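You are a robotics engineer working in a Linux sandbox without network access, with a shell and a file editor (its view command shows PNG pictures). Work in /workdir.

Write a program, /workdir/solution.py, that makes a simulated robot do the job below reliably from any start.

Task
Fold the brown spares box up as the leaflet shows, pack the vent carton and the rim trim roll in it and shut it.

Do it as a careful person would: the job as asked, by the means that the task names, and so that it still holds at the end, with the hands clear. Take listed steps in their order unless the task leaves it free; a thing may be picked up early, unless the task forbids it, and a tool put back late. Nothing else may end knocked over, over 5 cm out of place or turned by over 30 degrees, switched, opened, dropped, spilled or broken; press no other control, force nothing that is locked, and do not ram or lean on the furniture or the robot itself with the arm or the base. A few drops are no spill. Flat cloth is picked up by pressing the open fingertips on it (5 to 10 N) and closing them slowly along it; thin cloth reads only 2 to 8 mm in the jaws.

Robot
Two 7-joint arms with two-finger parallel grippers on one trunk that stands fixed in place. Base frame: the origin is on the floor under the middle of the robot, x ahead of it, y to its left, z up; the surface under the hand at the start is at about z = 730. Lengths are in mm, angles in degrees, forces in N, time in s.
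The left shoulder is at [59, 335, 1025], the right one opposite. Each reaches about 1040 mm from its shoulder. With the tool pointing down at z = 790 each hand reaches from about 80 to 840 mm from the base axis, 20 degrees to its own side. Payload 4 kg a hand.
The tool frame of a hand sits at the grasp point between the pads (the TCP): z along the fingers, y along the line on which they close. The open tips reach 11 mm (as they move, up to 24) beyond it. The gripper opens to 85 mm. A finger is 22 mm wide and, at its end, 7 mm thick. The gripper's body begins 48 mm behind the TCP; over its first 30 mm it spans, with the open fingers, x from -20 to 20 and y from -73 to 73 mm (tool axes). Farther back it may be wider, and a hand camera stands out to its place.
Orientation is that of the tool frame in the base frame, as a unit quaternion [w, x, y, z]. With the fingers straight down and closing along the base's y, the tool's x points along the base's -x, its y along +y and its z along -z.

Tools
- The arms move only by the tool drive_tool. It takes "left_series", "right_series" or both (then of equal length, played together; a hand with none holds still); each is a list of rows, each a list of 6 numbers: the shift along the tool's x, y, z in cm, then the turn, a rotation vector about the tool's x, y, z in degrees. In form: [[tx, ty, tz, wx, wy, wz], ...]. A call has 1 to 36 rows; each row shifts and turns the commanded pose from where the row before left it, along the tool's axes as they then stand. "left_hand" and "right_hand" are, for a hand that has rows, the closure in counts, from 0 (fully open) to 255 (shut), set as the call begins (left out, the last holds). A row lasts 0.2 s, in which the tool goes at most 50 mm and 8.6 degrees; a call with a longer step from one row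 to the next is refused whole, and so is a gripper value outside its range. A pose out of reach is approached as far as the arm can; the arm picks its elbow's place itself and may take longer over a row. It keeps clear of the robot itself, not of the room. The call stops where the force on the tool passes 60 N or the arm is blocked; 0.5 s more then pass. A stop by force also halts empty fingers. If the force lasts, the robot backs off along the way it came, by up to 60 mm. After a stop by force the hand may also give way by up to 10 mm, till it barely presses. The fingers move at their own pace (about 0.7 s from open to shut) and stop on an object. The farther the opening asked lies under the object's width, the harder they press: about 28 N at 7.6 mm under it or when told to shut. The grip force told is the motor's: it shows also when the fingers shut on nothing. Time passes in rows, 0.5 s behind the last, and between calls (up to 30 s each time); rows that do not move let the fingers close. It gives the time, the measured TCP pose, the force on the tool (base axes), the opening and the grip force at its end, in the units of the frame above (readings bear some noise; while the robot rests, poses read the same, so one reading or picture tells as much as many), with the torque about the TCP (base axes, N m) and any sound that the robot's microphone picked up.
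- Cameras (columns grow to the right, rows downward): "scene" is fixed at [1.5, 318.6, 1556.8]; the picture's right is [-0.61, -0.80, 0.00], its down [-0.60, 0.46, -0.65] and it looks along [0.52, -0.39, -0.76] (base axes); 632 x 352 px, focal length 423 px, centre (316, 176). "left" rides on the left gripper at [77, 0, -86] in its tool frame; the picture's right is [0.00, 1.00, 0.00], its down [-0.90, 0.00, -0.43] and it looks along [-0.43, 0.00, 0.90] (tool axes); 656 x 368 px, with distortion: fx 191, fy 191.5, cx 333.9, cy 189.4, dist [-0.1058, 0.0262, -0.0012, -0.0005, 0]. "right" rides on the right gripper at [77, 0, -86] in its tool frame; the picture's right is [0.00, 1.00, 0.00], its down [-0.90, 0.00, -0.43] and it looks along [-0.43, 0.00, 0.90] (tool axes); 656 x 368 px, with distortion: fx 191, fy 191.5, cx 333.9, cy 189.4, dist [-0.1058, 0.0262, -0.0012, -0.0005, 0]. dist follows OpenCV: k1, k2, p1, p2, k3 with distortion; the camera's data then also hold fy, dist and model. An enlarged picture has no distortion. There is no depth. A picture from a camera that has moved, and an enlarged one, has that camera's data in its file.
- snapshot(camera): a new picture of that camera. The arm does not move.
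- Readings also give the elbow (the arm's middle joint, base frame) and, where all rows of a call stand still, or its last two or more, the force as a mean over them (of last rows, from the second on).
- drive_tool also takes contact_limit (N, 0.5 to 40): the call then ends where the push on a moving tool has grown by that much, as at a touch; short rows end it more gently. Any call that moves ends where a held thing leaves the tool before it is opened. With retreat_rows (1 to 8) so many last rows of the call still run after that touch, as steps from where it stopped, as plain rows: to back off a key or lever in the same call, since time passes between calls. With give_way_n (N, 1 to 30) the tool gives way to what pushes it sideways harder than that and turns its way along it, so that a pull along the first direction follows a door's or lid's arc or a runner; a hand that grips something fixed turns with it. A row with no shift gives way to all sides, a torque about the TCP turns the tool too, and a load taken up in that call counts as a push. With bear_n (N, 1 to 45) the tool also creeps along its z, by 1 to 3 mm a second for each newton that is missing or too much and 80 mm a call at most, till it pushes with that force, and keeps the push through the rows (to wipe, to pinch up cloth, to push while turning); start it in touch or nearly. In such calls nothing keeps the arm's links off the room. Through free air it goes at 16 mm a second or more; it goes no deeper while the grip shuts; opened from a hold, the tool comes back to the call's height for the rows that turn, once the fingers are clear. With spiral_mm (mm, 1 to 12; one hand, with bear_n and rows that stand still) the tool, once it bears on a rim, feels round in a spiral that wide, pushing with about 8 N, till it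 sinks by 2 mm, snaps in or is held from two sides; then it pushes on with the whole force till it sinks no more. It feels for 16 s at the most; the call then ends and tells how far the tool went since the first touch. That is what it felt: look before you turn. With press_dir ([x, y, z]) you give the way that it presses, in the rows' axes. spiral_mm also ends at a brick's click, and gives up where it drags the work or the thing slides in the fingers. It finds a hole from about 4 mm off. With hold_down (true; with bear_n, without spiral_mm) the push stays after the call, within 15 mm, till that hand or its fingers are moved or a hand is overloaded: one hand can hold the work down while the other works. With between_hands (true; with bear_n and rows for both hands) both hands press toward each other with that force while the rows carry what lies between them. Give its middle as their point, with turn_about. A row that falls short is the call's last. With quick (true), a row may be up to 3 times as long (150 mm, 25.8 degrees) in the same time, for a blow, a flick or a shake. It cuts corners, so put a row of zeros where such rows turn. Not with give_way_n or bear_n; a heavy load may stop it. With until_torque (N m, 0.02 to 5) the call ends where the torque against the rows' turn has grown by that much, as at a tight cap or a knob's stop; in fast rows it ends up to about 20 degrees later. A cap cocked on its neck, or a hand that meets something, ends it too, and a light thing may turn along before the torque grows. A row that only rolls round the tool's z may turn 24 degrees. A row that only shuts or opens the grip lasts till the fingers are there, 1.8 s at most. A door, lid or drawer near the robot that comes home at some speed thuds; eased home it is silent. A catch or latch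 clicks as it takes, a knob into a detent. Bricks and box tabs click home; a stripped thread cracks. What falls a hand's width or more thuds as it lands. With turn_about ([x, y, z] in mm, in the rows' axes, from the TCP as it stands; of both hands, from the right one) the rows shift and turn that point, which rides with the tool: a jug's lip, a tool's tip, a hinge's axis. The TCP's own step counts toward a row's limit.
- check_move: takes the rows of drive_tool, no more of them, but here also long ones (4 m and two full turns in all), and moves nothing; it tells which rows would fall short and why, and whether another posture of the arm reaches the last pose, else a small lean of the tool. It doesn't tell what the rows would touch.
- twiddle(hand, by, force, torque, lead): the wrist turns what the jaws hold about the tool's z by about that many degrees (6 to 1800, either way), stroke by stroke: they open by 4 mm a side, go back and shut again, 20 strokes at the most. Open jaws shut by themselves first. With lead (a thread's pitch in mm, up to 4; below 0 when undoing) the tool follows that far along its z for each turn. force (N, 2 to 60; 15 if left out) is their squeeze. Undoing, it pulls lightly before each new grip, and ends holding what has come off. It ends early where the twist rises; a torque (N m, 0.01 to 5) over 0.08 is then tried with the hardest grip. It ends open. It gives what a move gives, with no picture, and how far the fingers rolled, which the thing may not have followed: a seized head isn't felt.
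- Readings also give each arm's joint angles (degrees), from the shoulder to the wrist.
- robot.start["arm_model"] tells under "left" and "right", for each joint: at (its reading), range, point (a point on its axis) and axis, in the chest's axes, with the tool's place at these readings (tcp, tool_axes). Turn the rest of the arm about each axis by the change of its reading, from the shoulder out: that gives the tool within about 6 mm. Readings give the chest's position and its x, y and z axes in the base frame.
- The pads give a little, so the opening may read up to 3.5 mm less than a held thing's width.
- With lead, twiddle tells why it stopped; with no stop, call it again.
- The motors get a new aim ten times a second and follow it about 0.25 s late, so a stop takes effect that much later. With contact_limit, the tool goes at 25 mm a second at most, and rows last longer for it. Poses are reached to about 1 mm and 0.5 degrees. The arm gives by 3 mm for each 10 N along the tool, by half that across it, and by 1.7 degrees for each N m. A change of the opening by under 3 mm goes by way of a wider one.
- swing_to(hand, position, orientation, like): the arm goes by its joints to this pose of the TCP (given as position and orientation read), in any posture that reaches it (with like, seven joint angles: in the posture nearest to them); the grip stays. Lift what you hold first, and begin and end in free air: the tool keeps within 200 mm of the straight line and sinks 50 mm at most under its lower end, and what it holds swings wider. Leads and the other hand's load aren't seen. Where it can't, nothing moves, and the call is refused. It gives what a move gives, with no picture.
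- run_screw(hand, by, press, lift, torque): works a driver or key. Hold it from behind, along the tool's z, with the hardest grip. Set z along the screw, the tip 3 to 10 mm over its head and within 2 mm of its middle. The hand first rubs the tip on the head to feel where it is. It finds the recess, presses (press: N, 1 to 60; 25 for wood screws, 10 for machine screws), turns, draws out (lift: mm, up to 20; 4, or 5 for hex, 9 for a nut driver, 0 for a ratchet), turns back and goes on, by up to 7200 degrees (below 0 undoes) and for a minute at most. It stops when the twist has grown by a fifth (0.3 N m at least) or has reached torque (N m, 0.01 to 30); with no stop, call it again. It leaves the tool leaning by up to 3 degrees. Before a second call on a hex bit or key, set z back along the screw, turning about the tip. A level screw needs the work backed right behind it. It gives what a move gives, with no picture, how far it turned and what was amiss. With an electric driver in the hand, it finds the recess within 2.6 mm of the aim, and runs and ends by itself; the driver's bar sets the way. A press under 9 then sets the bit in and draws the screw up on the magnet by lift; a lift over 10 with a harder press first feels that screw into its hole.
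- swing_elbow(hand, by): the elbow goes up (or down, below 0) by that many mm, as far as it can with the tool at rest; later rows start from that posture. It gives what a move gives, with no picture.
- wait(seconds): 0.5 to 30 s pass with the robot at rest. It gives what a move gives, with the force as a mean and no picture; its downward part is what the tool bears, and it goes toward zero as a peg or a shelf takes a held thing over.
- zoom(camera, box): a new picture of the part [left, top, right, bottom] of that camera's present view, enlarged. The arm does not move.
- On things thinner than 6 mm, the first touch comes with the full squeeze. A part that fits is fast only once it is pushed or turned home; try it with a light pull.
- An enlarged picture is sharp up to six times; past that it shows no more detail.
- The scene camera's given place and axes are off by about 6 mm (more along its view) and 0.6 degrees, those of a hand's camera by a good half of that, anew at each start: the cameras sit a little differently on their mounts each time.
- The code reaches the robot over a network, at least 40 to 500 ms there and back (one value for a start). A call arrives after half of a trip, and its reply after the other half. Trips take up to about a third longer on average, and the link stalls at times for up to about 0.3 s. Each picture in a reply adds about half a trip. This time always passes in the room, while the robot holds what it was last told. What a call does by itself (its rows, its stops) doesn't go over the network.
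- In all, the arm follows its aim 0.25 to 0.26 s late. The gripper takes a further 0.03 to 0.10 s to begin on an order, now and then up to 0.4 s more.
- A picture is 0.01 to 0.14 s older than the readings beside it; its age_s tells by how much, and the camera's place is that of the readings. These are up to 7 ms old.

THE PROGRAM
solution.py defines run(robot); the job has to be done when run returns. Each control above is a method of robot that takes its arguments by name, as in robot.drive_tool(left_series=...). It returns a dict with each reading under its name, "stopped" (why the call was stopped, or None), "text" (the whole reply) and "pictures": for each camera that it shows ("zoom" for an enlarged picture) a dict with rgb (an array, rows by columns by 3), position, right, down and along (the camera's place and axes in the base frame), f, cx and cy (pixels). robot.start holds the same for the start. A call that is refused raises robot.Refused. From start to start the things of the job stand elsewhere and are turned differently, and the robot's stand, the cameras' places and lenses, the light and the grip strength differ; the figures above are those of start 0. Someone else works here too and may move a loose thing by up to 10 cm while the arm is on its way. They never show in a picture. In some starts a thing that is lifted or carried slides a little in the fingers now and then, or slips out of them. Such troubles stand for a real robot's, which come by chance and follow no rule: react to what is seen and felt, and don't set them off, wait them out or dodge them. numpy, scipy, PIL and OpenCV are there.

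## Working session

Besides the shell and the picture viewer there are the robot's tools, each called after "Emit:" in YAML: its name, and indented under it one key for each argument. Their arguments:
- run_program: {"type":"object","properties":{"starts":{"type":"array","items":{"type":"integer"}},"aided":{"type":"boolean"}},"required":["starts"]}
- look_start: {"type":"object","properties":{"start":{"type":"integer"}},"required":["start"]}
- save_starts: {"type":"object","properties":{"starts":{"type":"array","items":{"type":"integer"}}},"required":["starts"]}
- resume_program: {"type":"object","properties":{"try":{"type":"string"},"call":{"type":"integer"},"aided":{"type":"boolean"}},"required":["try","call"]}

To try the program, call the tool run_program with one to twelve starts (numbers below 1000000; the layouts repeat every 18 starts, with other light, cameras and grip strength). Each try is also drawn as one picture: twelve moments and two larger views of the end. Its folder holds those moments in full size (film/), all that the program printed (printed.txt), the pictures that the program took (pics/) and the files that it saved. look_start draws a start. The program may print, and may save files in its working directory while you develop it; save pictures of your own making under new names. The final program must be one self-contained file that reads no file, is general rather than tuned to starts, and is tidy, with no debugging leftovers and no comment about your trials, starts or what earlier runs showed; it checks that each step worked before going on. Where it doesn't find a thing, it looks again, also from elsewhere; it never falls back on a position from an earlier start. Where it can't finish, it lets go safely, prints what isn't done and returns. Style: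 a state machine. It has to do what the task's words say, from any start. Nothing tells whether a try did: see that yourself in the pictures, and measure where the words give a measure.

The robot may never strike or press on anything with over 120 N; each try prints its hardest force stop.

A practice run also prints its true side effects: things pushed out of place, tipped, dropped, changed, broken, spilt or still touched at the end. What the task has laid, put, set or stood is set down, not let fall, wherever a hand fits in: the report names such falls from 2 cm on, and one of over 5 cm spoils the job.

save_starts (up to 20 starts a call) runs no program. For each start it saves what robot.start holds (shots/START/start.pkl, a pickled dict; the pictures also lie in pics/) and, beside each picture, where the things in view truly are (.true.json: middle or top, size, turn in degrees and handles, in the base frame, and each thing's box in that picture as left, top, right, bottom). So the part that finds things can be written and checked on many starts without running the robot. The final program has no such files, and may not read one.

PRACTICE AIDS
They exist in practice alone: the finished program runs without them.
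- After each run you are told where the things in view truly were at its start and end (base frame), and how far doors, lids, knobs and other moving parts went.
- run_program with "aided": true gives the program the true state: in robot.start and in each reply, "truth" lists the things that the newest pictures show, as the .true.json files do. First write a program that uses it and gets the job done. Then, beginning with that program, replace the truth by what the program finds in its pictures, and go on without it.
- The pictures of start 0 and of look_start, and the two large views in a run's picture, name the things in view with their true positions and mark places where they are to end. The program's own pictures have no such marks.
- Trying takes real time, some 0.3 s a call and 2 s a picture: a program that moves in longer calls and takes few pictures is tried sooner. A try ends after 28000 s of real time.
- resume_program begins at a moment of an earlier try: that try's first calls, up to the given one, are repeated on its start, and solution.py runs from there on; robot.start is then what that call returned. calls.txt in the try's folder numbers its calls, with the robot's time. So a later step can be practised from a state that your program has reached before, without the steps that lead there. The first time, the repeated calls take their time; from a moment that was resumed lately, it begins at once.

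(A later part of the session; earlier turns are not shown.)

Emit:
run_program:
  starts: [4]
  aided: true

```text
start 4: the program ran to its end; ended at 398 s after 203 calls; force stops 0; side effects: none; picture: runs/032_start4/film.png
truly, at the start (base frame, mm): brown spares box middle [466.0, -7.0, 731.0], turned 174.0 degrees; vent carton middle [385.0, 251.0, 744.0], turned 99.0 degrees; brown spares box inside top [466.0, -9.0, 733.0], turned 174.0 degrees; rim trim roll middle [594.0, 234.0, 740.0], turned 11.0 degrees; brown spares box inner wall middle [482.0, 147.0, 731.0], turned to 0.0 degrees (shut 90.0, open 0.0); brown spares box back wall middle [456.0, -111.0, 731.0], turned to -0.0 degrees (shut 90.0, open 0.0); brown spares box wall top middle [479.0, 122.0, 731.0], turned to -0.0 degrees (shut 90.0, open 0.0); brown spares box front wall middle [477.0, 96.0, 731.0], turned to -0.0 degrees (shut 90.0, open 0.0); brown spares box lid middle [446.0, -210.0, 731.0], turned to 0.0 degrees (shut 90.0, open 0.0); brown spares box right back ear middle [337.0, -98.0, 731.0], turned to 0.0 degrees (shut 90.0, open 0.0); brown spares box left front ear middle [595.0, 87.0, 731.0], turned to -0.0 degrees (shut 90.0, open 0.0); brown spares box left back ear middle [574.0, -123.0, 731.0], turned to 0.0 degrees (shut 90.0, open 0.0); brown spares box right side middle [348.0, 5.0, 731.0], turned to 0.0 degrees (shut 90.0, open 0.0); brown spares box right lid wing middle [337.0, -201.0, 731.0], turned to 0.0 degrees (shut 90.0, open 0.0); brown spares box left side middle [585.0, -19.0, 731.0], turned to 0.0 degrees (shut 90.0, open 0.0); brown spares box left lid wing middle [554.0, -224.0, 731.0], turned to 0.0 degrees (shut 90.0, open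 0.0)
truly, at the end (base frame, mm): brown spares box middle [463.0, -4.0, 731.0], turned 177.0 degrees; vent carton middle [385.0, 251.0, 744.0], turned 99.0 degrees; brown spares box inside top [463.0, -5.0, 733.0], turned 177.0 degrees; rim trim roll middle [594.0, 234.0, 740.0], turned 11.0 degrees; brown spares box inner wall middle [468.0, 89.0, 789.0], turned to 27.4 degrees (shut 90.0, open 0.0); brown spares box wall top middle [469.0, 105.0, 770.0], turned to 55.0 degrees (shut 90.0, open 0.0); brown spares box left back ear middle [531.0, -87.0, 755.0], turned to 85.9 degrees (shut 90.0, open 0.0); brown spares box right back ear middle [387.0, -78.0, 755.0], turned to 89.4 degrees (shut 90.0, open 0.0); brown spares box front wall middle [468.0, 92.0, 749.0], turned to 51.0 degrees (shut 90.0, open 0.0); brown spares box left side middle [560.0, -8.0, 754.0], turned to 87.8 degrees (shut 90.0, open 0.0); brown spares box back wall middle [458.0, -108.0, 732.0], turned to 0.1 degrees (shut 90.0, open 0.0); brown spares box right side middle [366.0, 1.0, 754.0], turned to 87.3 degrees (shut 90.0, open 0.0); brown spares box right front ear middle [398.0, 79.0, 755.0], turned to 87.6 degrees (shut 90.0, open 0.0); brown spares box left front ear middle [536.0, 72.0, 755.0], turned to 87.5 degrees (shut 90.0, open 0.0); brown spares box lid middle [453.0, -207.0, 732.0], turned to -0.1 degrees (shut 90.0, open 0.0); brown spares box left lid wing middle [562.0, -215.0, 732.0], turned to 0.1 degrees (shut 90.0, open 0.0)
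truly, parts that move: brown spares box inner wall turns from 90 (shut) to 0 (open) degrees: 0 at the start, 0 to 54.9 on the way, 27.4 at the end; brown spares box back wall turns from 90 (shut) to 0 (open) degrees: -0 at the start, -0 to 0.2 on the way, 0.1 at the end; brown spares box wall top turns from 90 (shut) to 0 (open) degrees: -0 at the start, -0 to 98.3 on the way, 55 at the end; brown spares box front wall turns from 90 (shut) to 0 (open) degrees: -0 at the start, -0.1 to 90.6 on the way, 51 at the end; brown spares box lid turns from 90 (shut) to 0 (open) degrees: 0 at the start, -0.2 to 0 on the way, -0.1 at the end; brown spares box right back ear turns from 90 (shut) to 0 (open) degrees: 0 at the start, -26.5 to 166.8 on the way, 89.4 at the end; brown spares box left front ear turns from 90 (shut) to 0 (open) degrees: -0 at the start, -27.9 to 168.5 on the way, 87.5 at the end; brown spares box left back ear turns from 90 (shut) to 0 (open) degrees: 0 at the start, -27.9 to 165 on the way, 85.9 at the end
fold the far side: the things are not where the work needs them
arrange: the box does not follow the fingers
roll the front wall: stopped in row 2 (left hand): the held thing left the tool; the commanded pose is now the measured one
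recover: a hand fell short of its aim
roll the front wall: the finger slid over the panel's edge
roll the front wall: the finger slid over the panel's edge
Not done: roll the front wall, lock the front wall, fold the far wing, fold the near wing, fold the flap, raise the back wall, pack the vent carton, pack the rim trim roll, shut the lid
```

```bash
cd /workdir; cut -c1-210 runs/032_start4/log.txt | head -60
```

```text
== [0] t=0/0 find the things |  box [466.0, -7.0, 731.0] 174.0 0 | est (0.0,0.0,730.0) 0.0 
   [1] t=2/2 survey l [419.1 308.1 369.6] e[-0.9 -1.8 -0.4] F[ 0.  -0.9 -0.9] w0.1 r [ 419.8 -120.   369.2] e[-0.2  0.  -0.8] F[ 0.4  0.  -1. ] w0.1 
   [5] t=21/22 ITEM blue True q=0.81 [381.7 250.7 730. ] 101 [385.0, 251.0, 744.0] 99.0 0
   [5] t=21/22 ITEM black True q=0.96 [591.6 234.7 730. ] 0 [594.0, 234.0, 740.0] 11.0 0
   PLACE [460. -10. 730.] 1
== [5] t=21/23 feel the table |  box [466.0, -7.0, 731.0] 174.0 0 | est (464.4,-6.5,730.0) -5.8 
   [6] t=26/26 go_home l [  3.2 127.5 230.1] e[0.5 0.  0.1] F[-0.2 -0.3  0.1] w0.1 r [  33.9 -172.7  229. ] e[ 0.7 -1.7 -1. ] F[-0.1 -0.   0.3] w0.1 
   [8] t=26/28 LOOK q=0.96 est (465.2,-6.4,730.0) -5.8  | box [466.0, -7.0, 731.0] 174.0 0 
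   [9] t=30/31 feel_table r [ 0.9 -0.3 39.6] e[ 0.9 -0.3 -0.4] F[-0.9  0.1  0.1] w0.1 l [-25.8 260.2 231. ] e[0.5 1.5 1. ] F[ 0.6 -0.7  0.1] w0.1 
   TEXT stopped in row 2 (right hand): the force on the tool changed by as much as was asked; the commanded pose now lies on the row's line, as far along as the tool got
   [10] t=33/33 feel_table r [ 0.1 -1.5  2.7] e[0. 0. 0.] F[-0.  -0.5  1.5] w0.1 
   [11] t=34/35 feel_table r [ 0.7 -0.8  2.6] e[0.6 0.6 2.9] F[-0.8 -0.6  5.5] w0.1 
   [12] t=36/37 feel_table r [ 2.  -0.  79.6] e[ 2.  -0.  -0.4] F[-0.5  0.6 -0.1] w0.1 
   [13] t=36/38 LOOK q=0.94 est (465.3,-6.2,730.0) -5.9  | box [467.0, -7.0, 731.0] 174.0 0 
== [13] t=36/38 calibrate the cameras |  box [467.0, -7.0, 731.0] 174.0 0 | est (465.3,-6.2,729.6) -5.9 
   [14] t=38/40 calibrate l [  4.  128.8 229.2] e[ 2.2  1.8 -0.4] F[-0.5  0.1  0.4] w0.1 r [  32.1 -170.2  230.5] e[-0.3  1.2  0.9] F[ 0.4  0.4 -0.3] w0.1 
   [16] t=38/43 LOOK q=0.97 est (465.4,-6.1,729.6) -5.8  | box [467.0, -7.0, 731.0] 174.0 0 
   [17] t=42/47 calibrate l [-30.7  64.  180.6] e[1.3 0.8 0.6] F[0.3 0.8 0.7] w0.1 r [  -3.2 -233.1  180.2] e[-1.7  2.1  0.2] F[ 0.  -0.4  0.3] w0.1 
   [19] t=42/50 LOOK q=0.79 est (465.5,-8.0,729.6) -5.0  | box [467.0, -7.0, 731.0] 174.0 0 
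   [20] t=47/53 calibrate l [-73.1 102.6 200.4] e[1.6 0.6 0.4] F[ 0.2 -0.5 -0.1] w0.1 r [ -49.9 -194.5  200.8] e[-1.3  2.4  0.8] F[ 0.2  0.9 -0.3] w0.1 
   [22] t=47/55 LOOK q=0.87 est (467.3,-11.5,729.6) -5.8  | box [467.0, -7.0, 731.0] 174.0 0 
   [23] t=54/59 go_home l [  1.2 134.3 231.8] e[1.8 2.1 1.8] F[-0.1 -0.8 -1.1] w0.1 r [  28.6 -164.5  231.4] e[-1.   1.9  1.4] F[ 0.  -0.2 -0.8] w0.1 
== [24] t=54/61 fold the far side |  box [467.0, -7.0, 731.0] 174.0 0 | est (466.4,-8.4,729.6) -5.7 
   [26] t=54/63 LOOK q=0.96 est (466.4,-8.5,729.6) -5.7  | box [467.0, -7.0, 731.0] 174.0 0 
   [26] t=54/63 ITEM blue True q=0.85 [382.8 249.9 729.6] 100 [385.0, 251.0, 744.0] 99.0 0
   [26] t=54/63 ITEM black True q=0.91 [592.7 232.7 729.6] 0 [594.0, 234.0, 740.0] 11.0 0
!! SETBACK [26] t=54/63 Misplaced the things are not where the work needs them
== [26] t=54/63 arrange |  box [467.0, -7.0, 731.0] 174.0 0 | est (466.4,-8.5,729.6) -5.7 
   [27] t=57/64 let_go l [483.2 123.2 236.2] e[1.4 1.3 1.4] F[0.6 0.1 0.1] w0.1 
   [28] t=58/65 let_go r [ 480.3 -180.   231.8] e[-0.3 -0.4 -0.5] F[-1.2  0.4  0.7] w0.1 
   [29] t=59/66 go_home l [482.5 120.9 231.6] e[2.5 0.9 1.6] F[ 0.4 -0.7 -0.2] w0.1 r [ 480.5 -179.9  229.5] e[ 0.5  0.1 -0.5] F[-0.7  0.1  0.3] w0.1 
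   [31] t=59/68 LOOK q=0.96 est (466.5,-8.7,729.6) -5.7  | box [467.0, -7.0, 731.0] 174.0 0 
   [31] t=59/68 ITEM blue True q=0.84 [382.8 249.8 729.6] 100 [385.0, 251.0, 744.0] 99.0 0
   [31] t=59/68 ITEM black True q=0.88 [592.3 231.9 729.6] 0 [594.0, 234.0, 740.0] 11.0 0
   PLACE [460.  -10.  729.6] 1
   [32] t=62/70 drag_box l [ 2.1 31.8 75.8] e[2.1 1.8 2.8] F[-0.7 -0.9  1.2] w0.1 r [  -2.  -243.1   71.6] e[-2.   1.9 -1.4] F[1.2 0.2 0.7] w0.1 
   [33] t=65/72 drag_box l [ 0.5 30.5 14. ] e[0.5 0.5 2. ] F[ 0.2  0.7 -0.4] w0.1 r [  -2.1 -242.9   12.5] e[-2.1  2.1  0.5] F[ 0.4 -0.2 -0.1] w0.1 
   [34] t=66/73 drag_box l [-1.5 32.1  4.2] e[0.7 0.9 7.7] F[-2.3  2.6 12.6] w0.1 r [  -1.5 -243.3    3.9] e[0.  2.  5.8] F[-1.2  0.8 14.5] w0.1 
   [36] t=66/76 LOOK q=0.93 est (466.4,-8.0,729.6) -5.7  | box [467.0, -7.0, 731.0] 174.0 0 
   [37] t=69/79 drag_box l [-5.5 30.6  4.2] e[6.1 2.4 7.7] F[3.4 0.6 9.9] w0.1 r [  12.8 -245.5    3.9] e[-4.   1.2  5.8] F[-6.6 -0.8 16.3] w0.1 
   [38] t=70/80 drag_box l [-3.6 32.3 81.1] e[1.9 1.7 1.1] F[-1.1  0.7 -0.5] w0.1 r [  11.  -245.8   80.7] e[-1.8 -0.2  0.7] F[-1.   0.3  0.2] w0.1 
   [39] t=72/82 go_home l [  0.7 128.6 232.9] e[-0.  -0.2  2.9] F[ 0.3 -0.3 -0.3] w0.1 r [  31.5 -171.1  230.2] e[ 0.8 -1.4  0.2] F[-0.6  0.9 -0.3] w0.1 
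   [41] t=72/84 LOOK q=0.96 est (466.5,-9.4,729.6) -3.2  | box [467.0, -8.0, 731.0] 177.0 0 
   [41] t=72/84 ITEM blue True q=0.84 [382.9 250.2 729.6] 99 [385.0, 251.0, 744.0] 99.0 0
   [41] t=72/84 ITEM black True q=0.93 [592.6 232.5 729.6] 0 [594.0, 234.0, 740.0] 11.0 0
   [42] t=75/85 drag_box l [-0.  30.5 75.8] e[-0.   0.5  2.8] F[ 0.4 -0.3  0.1] w0.1 r [  -1.6 -245.7   73.3] e[-1.6 -0.7  0.3] F[ 0.7 -0.2 -0.2] w0.1 
   [43] t=78/87 drag_box l [ 0.7 30.1 13.8] e[0.7 0.1 1.8] F[ 0.3  0.  -0.1] w0.1 r [  -1.1 -245.6   11.8] e[-1.1 -0.6 -0.2] F[-0.3 -0.1 -0.6] w0.1 
   [44] t=79/89 drag_box l [-0.4 32.3  3.9] e[1.8 1.  7.4] F[-0.5  0.7 12.5] w0.1 r [  -1.  -245.2    4. ] e[0.6 0.1 6.1] F[-0.2 -0.9 13.9] w0.1 
   [46] t=79/92 LOOK q=0.95 est (466.8,-9.2,729.6) -3.2  | box [467.0, -8.0, 731.0] 177.0 0 
   [47] t=81/94 drag_box l [-3.9 31.5  4.6] e[6.8 1.6 8.1] F[4.1 0.1 8.6] w0.1 r [   2.  -245.7    3.9] e[-3.4  0.5  6. ] F[-7.2 -1.5 16. ] w0.1 
   [48] t=83/96 drag_box l [-1.1 33.7 82.2] e[2.7 2.1 2.2] F[-0.4  0.2  1.1] w0.1 r [   0.8 -245.3   81. ] e[-1.2  0.4  1. ] F[ 0.2 -0.4 -0.3] w0.1 
   [49] t=85/97 go_home l [  9.5 131.  233.8] e[3.5 1.2 3.8] F[0.9 0.1 0.1] w0.1 r [  22.  -169.3  229.8] e[-0.7  0.5 -0.2] F[ 0.  -0.8  0.1] w0.1 
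   [51] t=85/99 LOOK q=0.96 est (465.9,-9.6,729.6) -2.3  | box [466.0, -8.0, 731.0] 178.0 0 
   [51] t=85/99 ITEM blue True q=0.85 [382.8 250.1 729.6] 100 [385.0, 251.0, 744.0] 99.0 0
   [51] t=85/99 ITEM black True q=0.91 [592.5 232.5 729.6] 0 [594.0, 234.0, 740.0] 11.0 0
   [52] t=87/101 drag_box l [ 1.4 30.6 76.2] e[1.4 0.6 3.2] F[ 0.3 -0.8  1. ] w0.1 r [   1.2 -243.6   72.2] e[ 1.2  1.4 -0.8] F[-0.8  0.1 -0.1] w0.1 
   [53] t=90/103 drag_box l [ 0.9 31.7 14.4] e[0.9 1.7 2.4] F[0.2 0.1 0. ] w0.1 r [   1.9 -244.6   11.1] e[ 1.9  0.4 -0.9] F[-0.1 -0.  -0.5] w0.1 
   [54] t=92/105 drag_box l [ 0.5 32.3  4.5] e[2.7 1.  8. ] F[-0.3  2.1 10.2] w0.1 r [  -0.7 -245.     4. ] e[0.9 0.3 6.2] F[-0.3 -2.1 13.4] w0.1 
   [56] t=92/107 LOOK q=0.94 est (466.0,-9.2,729.6) -2.4  | box [466.0, -8.0, 731.0] 178.0 0 
   [57] t=94/109 drag_box l [-1.5 31.2  4.6] e[8.  1.2 8.1] F[5.6 1.5 9.4] w0.1 r [  -0.1 -245.3    3.9] e[-2.7  0.9  6.1] F[-5.9 -1.  16.1] w0.1 
```

```bash
cd /workdir; grep -v -e ITEM -e go_home runs/032_start4/log.txt | cut -c1-200 | awk '/== .* fold the far side/{n++} n>=2' | head -150
```

```text
== [73] t=113/130 fold the far side |  box [466.0, -8.0, 731.0] 178.0 0 | est (465.3,-9.5,729.6) -2.2 
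   [76] t=114/133 LOOK q=0.96 est (465.2,-9.6,729.6) -2.2  | box [466.0, -8.0, 731.0] 178.0 0 
   [77] t=116/135 pin l [-59.2  21.1  73.5] e[2.8 1.1 0.5] F[-0.5 -0.1 -0.4] w0.1 r [  21.  -209.9  209.9] e[ 1.   0.1 -0.1] F[ 0.8 -0.6  0.1] w0.1 
   [78] t=120/138 pin l [-58.   19.8  13. ] e[ 4.  -0.2  1. ] F[-0.5  0.4  0.8] w0.1 
   [79] t=121/139 pin l [-58.7  21.4   3.5] e[ 3.3 -3.  18. ] F[-5.2 -0.9 37.1] w0.1 
   [80] t=121/140 LOOK q=0.96 est (465.2,-9.6,729.6) -2.1  | box [466.0, -8.0, 731.0] 178.0 0 
   [81] t=121/142 LOOK q=0.95 est (465.3,-9.5,729.6) -2.1 fs=-2 | box [466.0, -8.0, 731.0] 178.0 0 
   [82] t=125/145 set_against_edge r [160.9 -13.8  72.2] e[1.2 1.2 2.2] F[-0.   0.3 -0.4] w0.1 
   [83] t=128/149 set_against_edge r [160.3 -15.8   6.6] e[ 0.6 -0.8  0.6] F[-0.1  0.1 -0.9] w0.1 
   [84] t=130/151 set_against_edge r [152.6 -14.1   0.4] e[13.1 -1.9  7. ] F[15.9  0.9  2.6] w0.1 
   [85] t=132/153 fold_panel r [144.8 -16.8  23.9] e[12.5 -3.8  7. ] F[15.6 -1.6  2.3] w0.1 FS=31
   [86] t=134/156 fold_panel r [163.8 -15.3   1.6] e[ 1.1 -0.3  0.6] F[0.2 0.5 0.2] w0.1 FS=10
   [87] t=137/160 fold_panel r [ 81.8 -13.7  29. ] e[4.  1.1 4.8] F[3.9 1.5 3.4] w0.1 FS=135 FFE=-1 FBE=-1
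   [88] t=138/161 fold_panel r [ 79.6 -13.7  26.6] e[5.8 2.2 9.2] F[4.9 2.1 8.8] w0.1 FS=140 FFE=-9 FBE=-9
   [89] t=139/162 fold_panel r [ 78.  -13.4  25.3] e[ 6.3  2.5 10.3] F[ 6.6  2.  10.6] w0.1 FS=143 FFE=-17 FBE=-17
   [91] t=160/183 fold_panel r [143.4 -13.4  75. ] e[ 0.7  1.6 -0. ] F[ 0.4  0.4 -1. ] w0.1 FS=87 FFE=-13 FBE=-13
   [92] t=162/185 inspect r [  20.8 -209.4  211.1] e[0.9 0.6 1.1] F[ 0.5 -0.9  0.1] w0.1 FS=87 FFE=-13 FBE=-13
   [93] t=162/187 LOOK q=0.88 est (464.0,-10.4,729.6) -3.0 fs=89 | box [464.0, -9.0, 731.0] 177.0 0 FS=87 FFE=-13 FBE=-13
   [94] t=165/189 unpin l [-56.7  22.5  89.8] e[ 1.7  1.3 -0.2] F[-0.1 -0.1 -0.4] w0.1 FS=87 FFE=-13 FBE=-13
== [94] t=165/189 fold the near side | FS=87 FFE=-13 FBE=-13 box [465.0, -8.0, 731.0] 177.0 0 | est (464.0,-10.4,729.6) -3.0 fs=89
   [97] t=166/193 LOOK q=0.90 est (465.0,-9.9,729.6) -3.1 fs=88 | box [465.0, -8.0, 731.0] 177.0 0 
   [98] t=169/195 pin l [63.7 21.4 72.3] e[ 1.7  1.4 -0.7] F[ 0.2  0.6 -0.2] w0.1 r [  22.2 -210.7  210.3] e[ 2.2 -0.7  0.3] F[-0.2 -0.   0.7] w0.1 FS=87 FFE=-13 FBE=-13
   [99] t=172/197 pin l [64.2 21.9 12.2] e[2.2 1.9 0.2] F[-0.2 -0.4 -0.3] w0.1 FS=87 FFE=-13 FBE=-13
   [100] t=174/199 pin l [62.8 21.7  3.6] e[15.2 -1.6 25.8] F[ 6.1  2.1 39. ] w0.1 FS=87 FFE=-13 FBE=-13
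   [101] t=174/200 LOOK q=0.93 est (464.8,-9.9,729.6) -3.0 fs=89 | box [465.0, -8.0, 731.0] 177.0 0 
   [102] t=177/203 set_against_edge r [-158.8  -15.7   71.3] e[ 0.9 -0.7  1.3] F[ 0.6  0.7 -0.9] w0.1 FS=87 FFE=-13 FBE=-13
   [103] t=180/207 set_against_edge r [-159.5  -17.1    6.5] e[ 0.2 -2.1  0.5] F[-0.3  0.5  0.1] w0.1 FS=87 FFE=-13 FBE=-13
   [104] t=182/210 set_against_edge r [-152.4  -16.8    0.4] e[-9.9 -1.1  0.5] F[-17.5  -2.    4.2] w0.1 FS=87 FFE=-13 FBE=-13
   [105] t=184/212 fold_panel r [-145.8  -17.2   24.2] e[-9.9 -1.   0.6] F[-15.6  -2.8   3.7] w0.1 NS=32 FS=87 FFE=-13 FBE=-13
   [106] t=185/213 fold_panel r [-161.5  -15.7    2.5] e[ 1.2 -0.7  1.5] F[-0.9 -0.1  0.7] w0.1 NS=10 FS=87 FFE=-13 FBE=-13
   [107] t=188/218 fold_panel r [-80.8 -14.8  28.4] e[-1.8  0.6  2.5] F[-5.  -1.4  5.1] w0.1 NS=137 FS=87 NFE=-4 FFE=-13 NBE=-4 FBE=-13
   [108] t=189/220 fold_panel r [-78.7 -15.1  25.8] e[-1.7  1.3  4.8] F[-5.6 -1.3  9.1] w0.1 NS=142 FS=87 NFE=-14 FFE=-13 NBE=-14 FBE=-13
   [109] t=190/221 fold_panel r [-77.8 -14.9  24.9] e[-1.9  1.5  5.2] F[-5.8 -1.3  9.5] w0.1 NS=144 FS=87 NFE=-19 FFE=-13 NBE=-19 FBE=-13
   [111] t=211/243 fold_panel r [-142.6  -16.3   75. ] e[ 0.1 -1.3 -0. ] F[-0.7 -0.9  0.1] w0.1 NS=87 FS=87 NFE=-12 FFE=-13 NBE=-12 FBE=-13
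   [112] t=213/246 inspect r [  18.7 -210.3  212.1] e[-1.2 -0.3  2.1] F[-0.3  0.3  0.9] w0.1 NS=87 FS=87 NFE=-12 FFE=-13 NBE=-12 FBE=-13
   [113] t=213/248 LOOK q=0.85 est (464.0,-10.1,729.6) -2.8 fs=88 ns=88 | box [465.0, -9.0, 731.0] 177.0 0 NS=87 FS=87 NFE=-12 FFE=-13 NBE=-12 FBE=-13
   [114] t=216/250 unpin l [65.  23.7 89.8] e[ 1.5  2.3 -0.2] F[-0.4  0.1  0. ] w0.1 NS=87 FS=87 NFE=-12 FFE=-13 NBE=-12 FBE=-13
== [114] t=216/250 fold the back ears | NS=87 FS=87 NFE=-12 FFE=-13 NBE=-12 FBE=-13 box [464.0, -7.0, 731.0] 177.0 0 | est (464.0,-10.1,729.6) -2.8 fs=88 ns=88
   [117] t=218/254 LOOK q=0.84 est (463.1,-9.0,729.6) -2.9 fs=87 ns=87 | box [464.0, -7.0, 731.0] 177.0 0 
   [118] t=220/256 pin l [ 2.6 41.9 73.4] e[ 2.6 -0.1  0.4] F[-0.5 -0.9  0.4] w0.1 r [  21.3 -186.6  210.9] e[1.3 1.4 0.9] F[ 0.6 -0.9 -0.5] w0.1 NS=87 FS=87 NFE=-12 FFE=-13 NBE=-12 FBE=-13
   [119] t=224/259 pin l [ 3.2 42.7 11.8] e[ 3.2  0.7 -0.2] F[0.3 0.2 0.7] w0.1 NS=87 FS=87 NFE=-12 FFE=-13 NBE=-12 FBE=-13
   [120] t=225/260 pin l [ 2.9 44.2  4. ] e[ 8.1 -0.5 15.8] F[ 1.3  1.5 27.6] w0.1 NS=87 FS=87 NFE=-12 FFE=-13 NBE=-12 FBE=-13
   [121] t=225/262 LOOK q=0.84 est (463.0,-9.2,729.6) -2.9 fs=88 ns=87 | box [464.0, -8.0, 731.0] 177.0 0 
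   [122] t=228/265 fold_ears r [134.5 -87.3  92.5] e[-0.8 -1.8  2.5] F[-0.2  0.2  1. ] w0.1 NS=87 FS=87 NFE=-12 FFE=-13 NBE=-12 FBE=-13
   [123] t=232/269 fold_ears r [135.6 -89.1  16.6] e[ 0.3 -3.5  2.6] F[-0.4 -0.5 -0.4] w0.1 NS=87 FS=87 NFE=-12 FFE=-13 NBE=-12? FBE=-13
   [124] t=236/273 fold_ears r [ 76.5 -45.8  15.5] e[-0.5 -0.7  1.5] F[-1.  -0.6  0.2] w0.1 NS=87 FS=82 NFE=-12 FFE=-13 NBE=-12 FBE=165
   [125] t=239/277 fold_ears r [  75.4 -110.3   89.6] e[ 2.  -0.  -0.4] F[-0.2  0.5  0.5] w0.1 NS=87 FS=80 NFE=-12 FFE=-13 NBE=-12 FBE=86
   [126] t=241/279 inspect r [  20.1 -189.   212. ] e[ 0.  -1.2  2. ] F[ 0.6  0.2 -0.4] w0.1 NS=87 FS=80 NFE=-12 FFE=-13 NBE=-12 FBE=86
   [127] t=241/280 LOOK q=0.87 est (463.1,-9.0,729.6) -2.8 fs=81 fbe=90 ns=87 | box [464.0, -8.0, 731.0] 177.0 0 NS=87 FS=80 NFE=-12 FFE=-13 NBE=-12 FBE=86
   [128] t=244/283 fold_ears r [-134.8  -86.5   91.7] e[ 0.5 -1.   1.7] F[-0.1 -0.7 -0.9] w0.1 NS=87 FS=80 NFE=-12 FFE=-13 NBE=-12 FBE=86
   [129] t=248/287 fold_ears r [-133.5  -85.7   15.2] e[ 1.8 -0.1  1.2] F[-0.7  0.2 -0.1] w0.1 NS=87 FS=80 NFE=-12 FFE=-13 NBE=-12 FBE=86
   [130] t=252/292 fold_ears r [-76.6 -44.8  14. ] e[ 0.4  0.3 -0. ] F[0.8 0.5 0.4] w0.1 NS=82 FS=80 NFE=-12 FFE=-13 NBE=167 FBE=86
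   [131] t=255/296 fold_ears r [ -73.4 -110.4   91.6] e[ 0.  -0.1  1.6] F[ 0.6 -0.1  0.2] w0.1 NS=81 FS=80 NFE=-12 FFE=-13 NBE=90 FBE=86
   [132] t=257/297 inspect r [  21.  -187.   211.9] e[1.  0.8 1.9] F[ 0.7 -0.5  0. ] w0.1 NS=81 FS=80 NFE=-12 FFE=-13 NBE=90 FBE=86
   [133] t=257/299 LOOK q=0.90 est (462.8,-8.9,729.6) -2.8 fs=81 fbe=90 ns=82 nbe=76 | box [464.0, -8.0, 731.0] 177.0 0 NS=81 FS=80 NFE=-12 FFE=-13 NBE=90 FBE=86
   [134] t=259/301 unpin l [ 5.4 46.1 90.6] e[2.2 2.1 0.6] F[ 0.1  0.  -0.3] w0.1 NS=81 FS=80 NFE=-12 FFE=-13 NBE=90 FBE=86
== [134] t=259/301 fold the front ears | NS=81 FS=80 NFE=-12 FFE=-13 NBE=90 FBE=86 box [464.0, -7.0, 731.0] 177.0 0 | est (462.8,-8.9,729.6) -2.8 fs=81 fbe=90 ns=82 nbe=76
   [137] t=261/305 LOOK q=0.90 est (463.3,-8.6,729.6) -2.9 fs=81 fbe=90 ns=82 nbe=76 | box [464.0, -7.0, 731.0] 177.0 0 
   [138] t=264/307 pin r [  0.8 -39.2  73.1] e[0.8 2.8 0.1] F[-1.1  0.2 -0.9] w0.1 l [ 21.  188.8 211.4] e[1.  0.8 1.4] F[ 0.4 -0.5  0.2] w0.1 NS=81 FS=80 NFE=-12 FFE=-13 NBE=90 FBE=86
   [139] t=267/310 pin r [  1.8 -41.   12.7] e[1.8 1.  0.7] F[-0.3  1.   0.3] w0.1 NS=81 FS=80 NFE=-12 FFE=-13 NBE=90 FBE=86
   [140] t=269/312 pin r [  1.1 -41.8   3.6] e[ 5.8  3.6 15.2] F[ 0.  -2.2 28.3] w0.1 NS=81 FS=80 NFE=-12 FFE=-13 NBE=90 FBE=86
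   [141] t=269/313 LOOK q=0.90 est (463.5,-8.0,729.6) -2.9 fs=81 fbe=90 ns=82 nbe=76 | box [464.0, -7.0, 731.0] 177.0 0 
   [142] t=272/317 fold_ears l [138.4  88.9  91.4] e[3.1 3.3 1.4] F[0.7 1.1 0.7] w0.1 NS=81 FS=80 NFE=-12? FFE=-13 NBE=90 FBE=86
   [143] t=275/320 fold_ears l [137.6  90.   16.1] e[2.3 4.4 2.1] F[0.1 0.1 0. ] w0.1 NS=81 FS=80 NFE=-12? FFE=-13 NBE=90 FBE=86
   [144] t=279/326 fold_ears l [78.9 47.8 14.9] e[1.9 2.7 0.9] F[-0.1 -0.2 -0.8] w0.1 NS=81 FS=82 NFE=-12? FFE=168 NBE=90 FBE=86
   [145] t=283/330 fold_ears l [ 77.1 111.7  90.9] e[3.6 1.5 0.9] F[0.1 0.7 0.2] w0.1 NS=81 FS=82 NFE=-12? FFE=88 NBE=90 FBE=86
   [146] t=284/333 inspect l [ 19.8 189.3 211.5] e[0.  1.9 1.5] F[-0.8  1.   0.9] w0.1 NS=81 FS=82 NFE=-12 FFE=88 NBE=90 FBE=86
   [147] t=284/334 LOOK q=0.92 est (463.9,-8.0,729.6) -2.9 fs=83 ffe=90 fbe=90 ns=82 nbe=76 | box [464.0, -7.0, 731.0] 177.0 0 NS=81 FS=82 NFE=-12 FFE=88 NBE=90 FBE=86
   [148] t=287/338 fold_ears l [-133.2   86.3   91. ] e[2.1 0.7 1. ] F[-0.5  0.2  0.3] w0.1 NS=81 FS=82 NFE=-12 FFE=88 NBE=90 FBE=86
   [149] t=291/342 fold_ears l [-133.4   87.3   15.3] e[1.9 1.8 1.3] F[-0.7  0.2  0.7] w0.1 NS=81 FS=82 NFE=-12 FFE=88 NBE=90 FBE=86
   [150] t=296/347 fold_ears l [-75.1  47.8  14.1] e[1.9 2.7 0.1] F[ 0.7 -0.6  0. ] w0.1 NS=82 FS=82 NFE=164 FFE=88 NBE=90 FBE=86
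   [151] t=298/350 fold_ears l [-69.7 110.1  90.6] e[ 3.7 -0.2  0.6] F[ 0.8  0.4 -0.2] w0.1 NS=82 FS=82 NFE=88 FFE=88 NBE=90 FBE=86
   [152] t=300/352 inspect l [ 20.  187.8 211.2] e[0.3 0.5 1.2] F[-0.8  0.1  0.2] w0.1 NS=82 FS=82 NFE=88 FFE=88 NBE=90 FBE=86
   [153] t=300/354 LOOK q=0.95 est (463.8,-7.8,729.6) -2.9 fs=82 ffe=90 fbe=90 ns=83 nfe=75 nbe=76 | box [464.0, -7.0, 731.0] 177.0 0 NS=82 FS=82 NFE=88 FFE=88 NBE=90 FBE=86
   [154] t=302/356 unpin r [  1.9 -43.4  90.6] e[ 1.3 -1.   0.6] F[0.8 0.2 0.1] w0.1 NS=82 FS=82 NFE=88 FFE=88 NBE=90 FBE=86
== [154] t=302/356 roll the front wall | NS=82 FS=82 NFE=88 FFE=88 NBE=90 FBE=86 box [464.0, -7.0, 731.0] 177.0 0 | est (463.8,-7.8,729.6) -2.9 fs=82 ffe=90 fbe=90 ns=83 nfe=75 nbe=76
   [157] t=304/360 LOOK q=0.96 est (463.1,-8.7,729.6) -2.9 fs=82 ffe=90 fbe=90 ns=83 nfe=75 nbe=76 | box [464.0, -7.0, 731.0] 177.0 0 
   [158] t=307/362 pin r [  0.8 -45.9  74.4] e[ 0.8 -0.9  1.4] F[ 0.4  0.6 -0.1] w0.1 l [ 20.6 184.  210.5] e[ 0.6 -1.   0.5] F[-0.5  0.4 -0.4] w0.1 NS=82 FS=82 NFE=88 FFE=88 NBE=90 FBE=86
   [159] t=310/364 pin r [  0.1 -45.   12.4] e[0.1 0.  0.4] F[-0.6  0.4 -0.9] w0.1 NS=82 FS=82 NFE=88 FFE=88 NBE=90 FBE=86
   [160] t=312/365 pin r [  1.3 -45.6   3.7] e[ 6.3  1.1 16. ] F[ 1.7 -2.6 28.7] w0.1 NS=82 FS=82 NFE=88 FFE=88 NBE=90 FBE=86
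   [161] t=312/367 LOOK q=0.94 est (463.1,-8.3,729.6) -2.9 fs=82 ffe=90 fbe=90 ns=83 nfe=75 nbe=76 | box [464.0, -7.0, 731.0] 177.0 0 
   [162] t=314/369 set_against_edge l [ -0.3 189.9  70. ] e[-0.3 -0.1 -0. ] F[ 0.5 -1.4  0.1] w0.1 NS=82 FS=82 NFE=88 FFE=88 NBE=90 FBE=86
   [163] t=317/372 set_against_edge l [  0.6 191.    6.3] e[0.6 1.  0.3] F[-0.1 -1.3  0.3] w0.1 NS=82 FS=82 NFE=88 FFE=88 NBE=90 FBE=86
   [164] t=319/375 set_against_edge l [  0.8 182.7   0.1] e[1.  9.9 0.9] F[-0.5 11.7  4.2] w0.1 NS=82 FS=82 NFE=88 FFE=88 NBE=90 FBE=86
   [165] t=320/377 roll_front_wall l [  0.7 168.5  33.2] e[ 2.1 10.3  2.1] F[ 1.2 12.1  6.9] w0.1 NS=82 FS=82 NFE=88 FFE=88 NBE=90 FBE=86 WT=21 IW=25
   [166] t=322/378 roll_front_wall l [  1.8 197.6   1.1] e[ 1.8 -0.4  0.1] F[ 0.  -0.8  0.8] w0.1 NS=82 FS=82 NFE=88 FFE=88 NBE=90 FBE=86 WT=5 IW=7
   [167] t=323/380 roll_front_wall l [  1.5 188.7   1.9] e[1.4 9.9 0.7] F[-1.  11.7  2.9] w0.1 NS=82 FS=82 NFE=88 FFE=88 NBE=90 FBE=86 WT=5 IW=8
   [168] t=329/387 roll_front_wall l [ 1.3 88.9 73.4] e[1.4 1.7 2.3] F[-2.   1.6  2.6] w0.1 NS=82 FS=82 NFE=88 FFE=88 NBE=90 FBE=86 FW=61 WT=43 IW=26
   [169] t=332/390 roll_front_wall l [ 1.4 53.3 58.9] e[ 1.4 -0.3  2.9] F[-1.  -0.9  6. ] w0.1 NS=82 FS=82 NFE=92 FFE=92 NBE=90 FBE=86 FW=86 WT=55 IW=26
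   [170] t=334/392 roll_front_wall l [ 1.4 76.  57.8] e[1.4 0.4 1.8] F[-0.   0.2  2.3] w45.2 NS=82 FS=82 NFE=94 FFE=94 NBE=90 FBE=86 FW=88 WT=53 IW=23
   [171] t=338/397 roll_front_wall l [ 2.9 66.4 11.8] e[ 2.9 -1.1  3.8] F[ 1.2 -3.1  4.8] w48.4 NS=90 FS=90 NFE=92 FFE=92 NBE=90 FBE=86 FW=91 WT=98 IW=43
   [172] t=339/399 roll_front_wall l [ 2.5 66.5  9.3] e[2.5 0.5 2.8] F[-0.   0.8  5.3] w37.5 NS=90 FS=90 NFE=92 FFE=92 NBE=90 FBE=86 FW=91 WT=98 IW=50
   TEXT stopped in row 2 (left hand): the held thing left the tool; the commanded pose is now the measured one
   [173] t=340/401 roll_front_wall l [ 1.2 70.3  8. ] e[0. 0. 0.] F[-1.1 -1.2  0.1] w29.1 NS=90 FS=90 NFE=90 FFE=90 NBE=90 FBE=86 FW=89 WT=97 IW=55
!! SETBACK [173] t=340/401 Setback stopped in row 2 (left hand): the held thing left the tool; the commanded pose is now the measured one
== [173] t=340/401 recover | NS=90 FS=90 NFE=90 FFE=90 NBE=90 FBE=86 FW=89 WT=97 IW=55 box [463.0, -7.0, 731.0] 177.0 0 | est (463.1,-8.4,729.6) -2.9 fs=82 ffe=90 fbe=90 ns=83 nfe=75 nbe=76
   [174] t=343/404 let_go l [467.3  62.5 232.3] e[-0.6  0.8  2.3] F[ 0.3  0.5 -0.2] w27.9 NS=87 FS=88 NFE=88 FFE=88 NBE=89 FBE=86 FW=51 WT=55 IW=27
   [175] t=346/406 let_go r [465.4 -58.2 245.7] e[0. 0. 0.] F[ 0.1 -0.2  0. ] w0.1 NS=87 FS=88 NFE=88 FFE=88 NBE=89 FBE=86 FW=51 WT=55 IW=27
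!! SETBACK [175] t=346/406 Setback a hand fell short of its aim
== [175] t=346/406 recover | NS=87 FS=88 NFE=88 FFE=88 NBE=89 FBE=86 FW=51 WT=55 IW=27 box [464.0, -4.0, 731.0] 177.0 0 | est (463.1,-8.4,729.6) -2.9 fs=82 ffe=90 fbe=90 ns=83 nfe=75 nbe=76
   [176] t=347/407 let_go r [465.1 -57.6 247.7] e[-0.3  0.5 -1.1] F[ 0.   0.2 -0.2] w0.1 NS=87 FS=88 NFE=88 FFE=88 NBE=89 FBE=86 FW=51 WT=55 IW=27
   [177] t=348/408 let_go l [468.5  63.  236. ] e[0.8 0.5 1.4] F[ 0.2 -0.2 -0.3] w27.9 NS=87 FS=88 NFE=88 FFE=88 NBE=89 FBE=86 FW=51 WT=55 IW=27
== [177] t=348/408 roll the front wall | NS=87 FS=88 NFE=88 FFE=88 NBE=89 FBE=86 FW=51 WT=55 IW=27 box [464.0, -4.0, 731.0] 177.0 0 | est (463.1,-8.4,729.6) -2.9 fs=82 ffe=90 fbe=90 ns=83 nfe=75 nbe=7
   [182] t=352/414 LOOK q=0.74 est (462.7,-5.3,729.6) -2.5 fs=88 ffe=90 fbe=90 ns=89 nfe=75 nbe=76 | box [464.0, -4.0, 731.0] 177.0 0 
   [183] t=356/416 pin r [ -0.9 -44.7  73.8] e[-0.9  0.3  0.8] F[ 0.5 -0.4 -0.6] w0.1 l [ 20.  185.1 209.7] e[ 0.   0.1 -0.3] F[-0.1  0.2 -0.7] w0.2 NS=87 FS=88 NFE=88 FFE=88 NBE=89 FBE=86 FW=51 WT=55
   [184] t=359/419 pin r [ -0.2 -45.1  13.7] e[-0.2 -0.1  1.7] F[ 0.2  0.5 -0.8] w0.1 NS=87 FS=88 NFE=88 FFE=88 NBE=89 FBE=86 FW=51 WT=55 IW=27
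   [185] t=360/421 pin r [  0.1 -44.7   3.4] e[ 5.   2.3 15.8] F[-0.5 -4.2 32.9] w0.1 NS=87 FS=88 NFE=88 FFE=88 NBE=89 FBE=86 FW=51 WT=55 IW=27
   [186] t=360/423 LOOK q=0.55 est (463.2,-5.1,729.6) -2.5 fs=88 ffe=90 fbe=90 ns=89 nfe=75 nbe=76 | box [464.0, -4.0, 731.0] 177.0 0 
   [187] t=363/425 set_against_edge l [  0.4 188.   69.8] e[ 0.4 -2.  -0.2] F[ 0.2 -0.5 -0.1] w0.2 NS=87 FS=88 NFE=88 FFE=88 NBE=89 FBE=86 FW=51 WT=55 IW=27
   [188] t=366/429 set_against_edge l [ -0.8 189.6   6.4] e[-0.8 -0.4  0.4] F[ 0.5  0.2 -0.4] w0.2 NS=87 FS=88 NFE=88 FFE=88 NBE=89 FBE=86 FW=51 WT=55 IW=27
   [189] t=368/431 set_against_edge l [ -0.7 173.2   0.2] e[-0.5  0.3  1. ] F[0.4 1.4 2.9] w0.2 NS=87 FS=88 NFE=88 FFE=88 NBE=89 FBE=86 FW=51 WT=55 IW=27
!! SETBACK [189] t=368/431 Setback the finger slid over the panel's edge
== [189] t=368/431 recover | NS=87 FS=88 NFE=88 FFE=88 NBE=89 FBE=86 FW=51 WT=55 IW=27 box [464.0, -3.0, 731.0] 177.0 0 | est (463.2,-5.1,729.6) -2.5 fs=88 ffe=90 fbe=90 ns=89 nfe=75 nbe=76
   [190] t=371/433 let_go r [460.1 -50.  230.3] e[-0.7 -0.2  0.3] F[-0.3  0.5 -0.1] w0.1 NS=87 FS=88 NFE=88 FFE=88 NBE=89 FBE=86 FW=51 WT=55 IW=27
   [191] t=374/436 let_go l [469.6 168.3 229.8] e[-0.5  0.5 -0.2] F[0.7 0.  0.1] w0.2 NS=87 FS=88 NFE=88 FFE=88 NBE=89 FBE=86 FW=51 WT=55 IW=27
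== [191] t=374/436 roll the front wall | NS=87 FS=88 NFE=88 FFE=88 NBE=89 FBE=86 FW=51 WT=55 IW=27 box [464.0, -4.0, 731.0] 177.0 0 | est (463.2,-5.1,729.6) -2.5 fs=88 ffe=90 fbe=90 ns=89 nfe=75 nbe=7
   [194] t=376/441 LOOK q=0.74 est (462.9,-5.3,729.6) -2.5 fs=88 ffe=90 fbe=90 ns=88 nfe=75 nbe=76 | box [464.0, -4.0, 731.0] 177.0 0 
   [195] t=380/444 pin r [ -0.1 -45.6  73.4] e[-0.1 -0.6  0.4] F[ 0.2 -0.2 -0.1] w0.1 l [ 19.9 184.5 210.2] e[-0.1 -0.5  0.2] F[-0.4 -0.1  1. ] w0.2 NS=87 FS=88 NFE=88 FFE=88 NBE=89 FBE=86 FW=51 WT=55
   [196] t=383/446 pin r [ -1.3 -45.1  11.1] e[-1.3 -0.1 -0.9] F[0.5 0.4 0.3] w0.1 NS=87 FS=88 NFE=88 FFE=88 NBE=89 FBE=86 FW=51 WT=55 IW=27
   [197] t=384/448 pin r [ -0.7 -44.6   3.6] e[ 4.   2.5 16.1] F[-0.5 -4.2 34.3] w0.1 NS=87 FS=88 NFE=88 FFE=88 NBE=89 FBE=86 FW=51 WT=55 IW=27
   [198] t=384/450 LOOK q=0.55 est (463.3,-5.1,729.6) -2.5 fs=88 ffe=90 fbe=90 ns=89 nfe=75 nbe=76 | box [464.0, -4.0, 731.0] 177.0 0 
   [199] t=387/452 set_against_edge l [  1.3 189.8  70.3] e[ 1.3 -0.2  0.3] F[0.5 0.  0.3] w0.2 NS=87 FS=88 NFE=88 FFE=88 NBE=89 FBE=86 FW=51 WT=55 IW=27
   [200] t=390/456 set_against_edge l [  0.8 191.5   5.2] e[ 0.8  1.5 -0.8] F[0.7 0.2 0.2] w0.2 NS=87 FS=88 NFE=88 FFE=88 NBE=89 FBE=86 FW=51 WT=55 IW=27
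   [201] t=392/458 set_against_edge l [  0.2 175.    0.2] e[0.4 2.1 1. ] F[-0.1  3.3  5. ] w0.2 NS=87 FS=88 NFE=88 FFE=88 NBE=89 FBE=86 FW=51 WT=55 IW=27
!! SETBACK [201] t=392/458 Setback the finger slid over the panel's edge
== [201] t=392/458 give up | NS=87 FS=88 NFE=88 FFE=88 NBE=89 FBE=86 FW=51 WT=55 IW=27 box [464.0, -3.0, 731.0] 177.0 0 | est (463.3,-5.1,729.6) -2.5 fs=88 ffe=90 fbe=90 ns=89 nfe=75 nbe=76
   [202] t=394/460 let_go r [462.  -50.9 230.1] e[ 1.6 -1.2  0.1] F[0.8 1.3 0.7] w0.1 NS=87 FS=88 NFE=88 FFE=88 NBE=89 FBE=86 FW=51 WT=55 IW=27
   [203] t=398/463 let_go l [471.8 171.  229.9] e[ 0.6  1.6 -0.1] F[ 1.  -0.1 -1.1] w0.2 NS=87 FS=88 NFE=88 FFE=88 NBE=89 FBE=86 FW=51 WT=55 IW=27
== END [203] t=398/463 ['roll the front wall', 'lock the front wall', 'fold the far wing', 'fold the near wing', 'fold the flap', 'raise the back wall', 'pack the vent carton', 'pack the rim trim roll
```

```bash
cd /workdir; grep -n -A32 "def front" dev/ops.py | cut -c1-220 | head -70; grep -l "left the tool" runs/*/log.txt runs/*/printed.txt 2>/dev/null; ls runs/032_start4/*.pkl
```

```text
53:def front_up(b,h,R,half=6.5):
54-    o=Y
55-    def P(th,r,up=0,y=81.7):
56-        c,s=cs(th); return V(0,y+r*c+half,r*s+up)
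57-    L=94.8
58-    C=np.array([give(b,h,P(0,L),R,e) for e in np.eye(3)]).T
59-    def F(th,fr,ft=2):
60-        c,s=cs(th); return C@(o*(fr*c+ft*s)+Z*(fr*s-ft*c))
61-    b.mv(h,[P(0,L+7,80),P(0,L+7,10)],R,step=30,grip=255); b.mv(h,P(0,L+7,-2),R,step=6)
62-    b.mv(h,P(0,L)-C@(o*14+Z*4),R,step=6); b.rep('preload',h)
63-    b.mv(h,[P(t,47,-.5,129)-F(t,15) for t in (10,20,30,40,50)],R); b.rep('crease',h)
64-    b.mv(h,[P(35,62,0,129),P(0,L+15,1)],R); b.rep('rest',h); log('  follow',follow(b))
65-    b.mv(h,P(0,L-2,1)-F(0,3,0),R,step=6); b.rep('pre2',h)
66-    for ts in[(6,13,20,27),(34,41,48),(55,62),(69,76),(83,90)]:
67-        b.mv(h,[P(t,L-3-t*.17,-min(t/3,5))-F(t,max(7-t/10,1),1.5) for t in ts],R); b.rep(f'sweep {ts[-1]}',h)
68-
69-def begin(robot):
70-    b=Bot(robot)
71-    for c in('scene','left','right'): b.call('snapshot',camera=c)
72-    b.call('wait',seconds=.5); b.frame(); return b
73-
74-def hold_top(b,h='left',x=0,Fz=20):
75-    R=ori(180,28,90); p=V(x,80,49.7)
76-    b.mv(h,[p+(0,0,60),p+(0,0,12)],R,grip=255,step=25)
77-    b.mv(h,[p+(0,0,3),p-give(b,h,p,R,(0,0,Fz))],R,step=7); b.rep('hold',h); b.held=(h,b.tip(h),p,R)
78-def chain(be,th,r):
79-    c,s=cs(be); C,S=cs(th)
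80-    return V(0,-81.6-44.8*c-r*C-1.5*S,1.5+44.8*s+r*S-1.5*C)
81-def lid_lift(b,h='right'):
82-    R=ori(180); half=6.5
83-    def P(be,th,dr=0,up=0): return chain(be,th,154.7+dr)+V(0,-half,up)
84-    C=np.array([give(b,h,P(0,0),R,e) for e in np.eye(3)]).T
85-    def F(th,fr,ft=2):
runs/032_start4/log.txt
runs/032_start4/printed.txt
runs/032_start4/state_114.pkl
runs/032_start4/state_13.pkl
runs/032_start4/state_134.pkl
runs/032_start4/state_154.pkl
runs/032_start4/state_177.pkl
runs/032_start4/state_191.pkl
runs/032_start4/state_24.pkl
runs/032_start4/state_5.pkl
runs/032_start4/state_73.pkl
runs/032_start4/state_94.pkl
```

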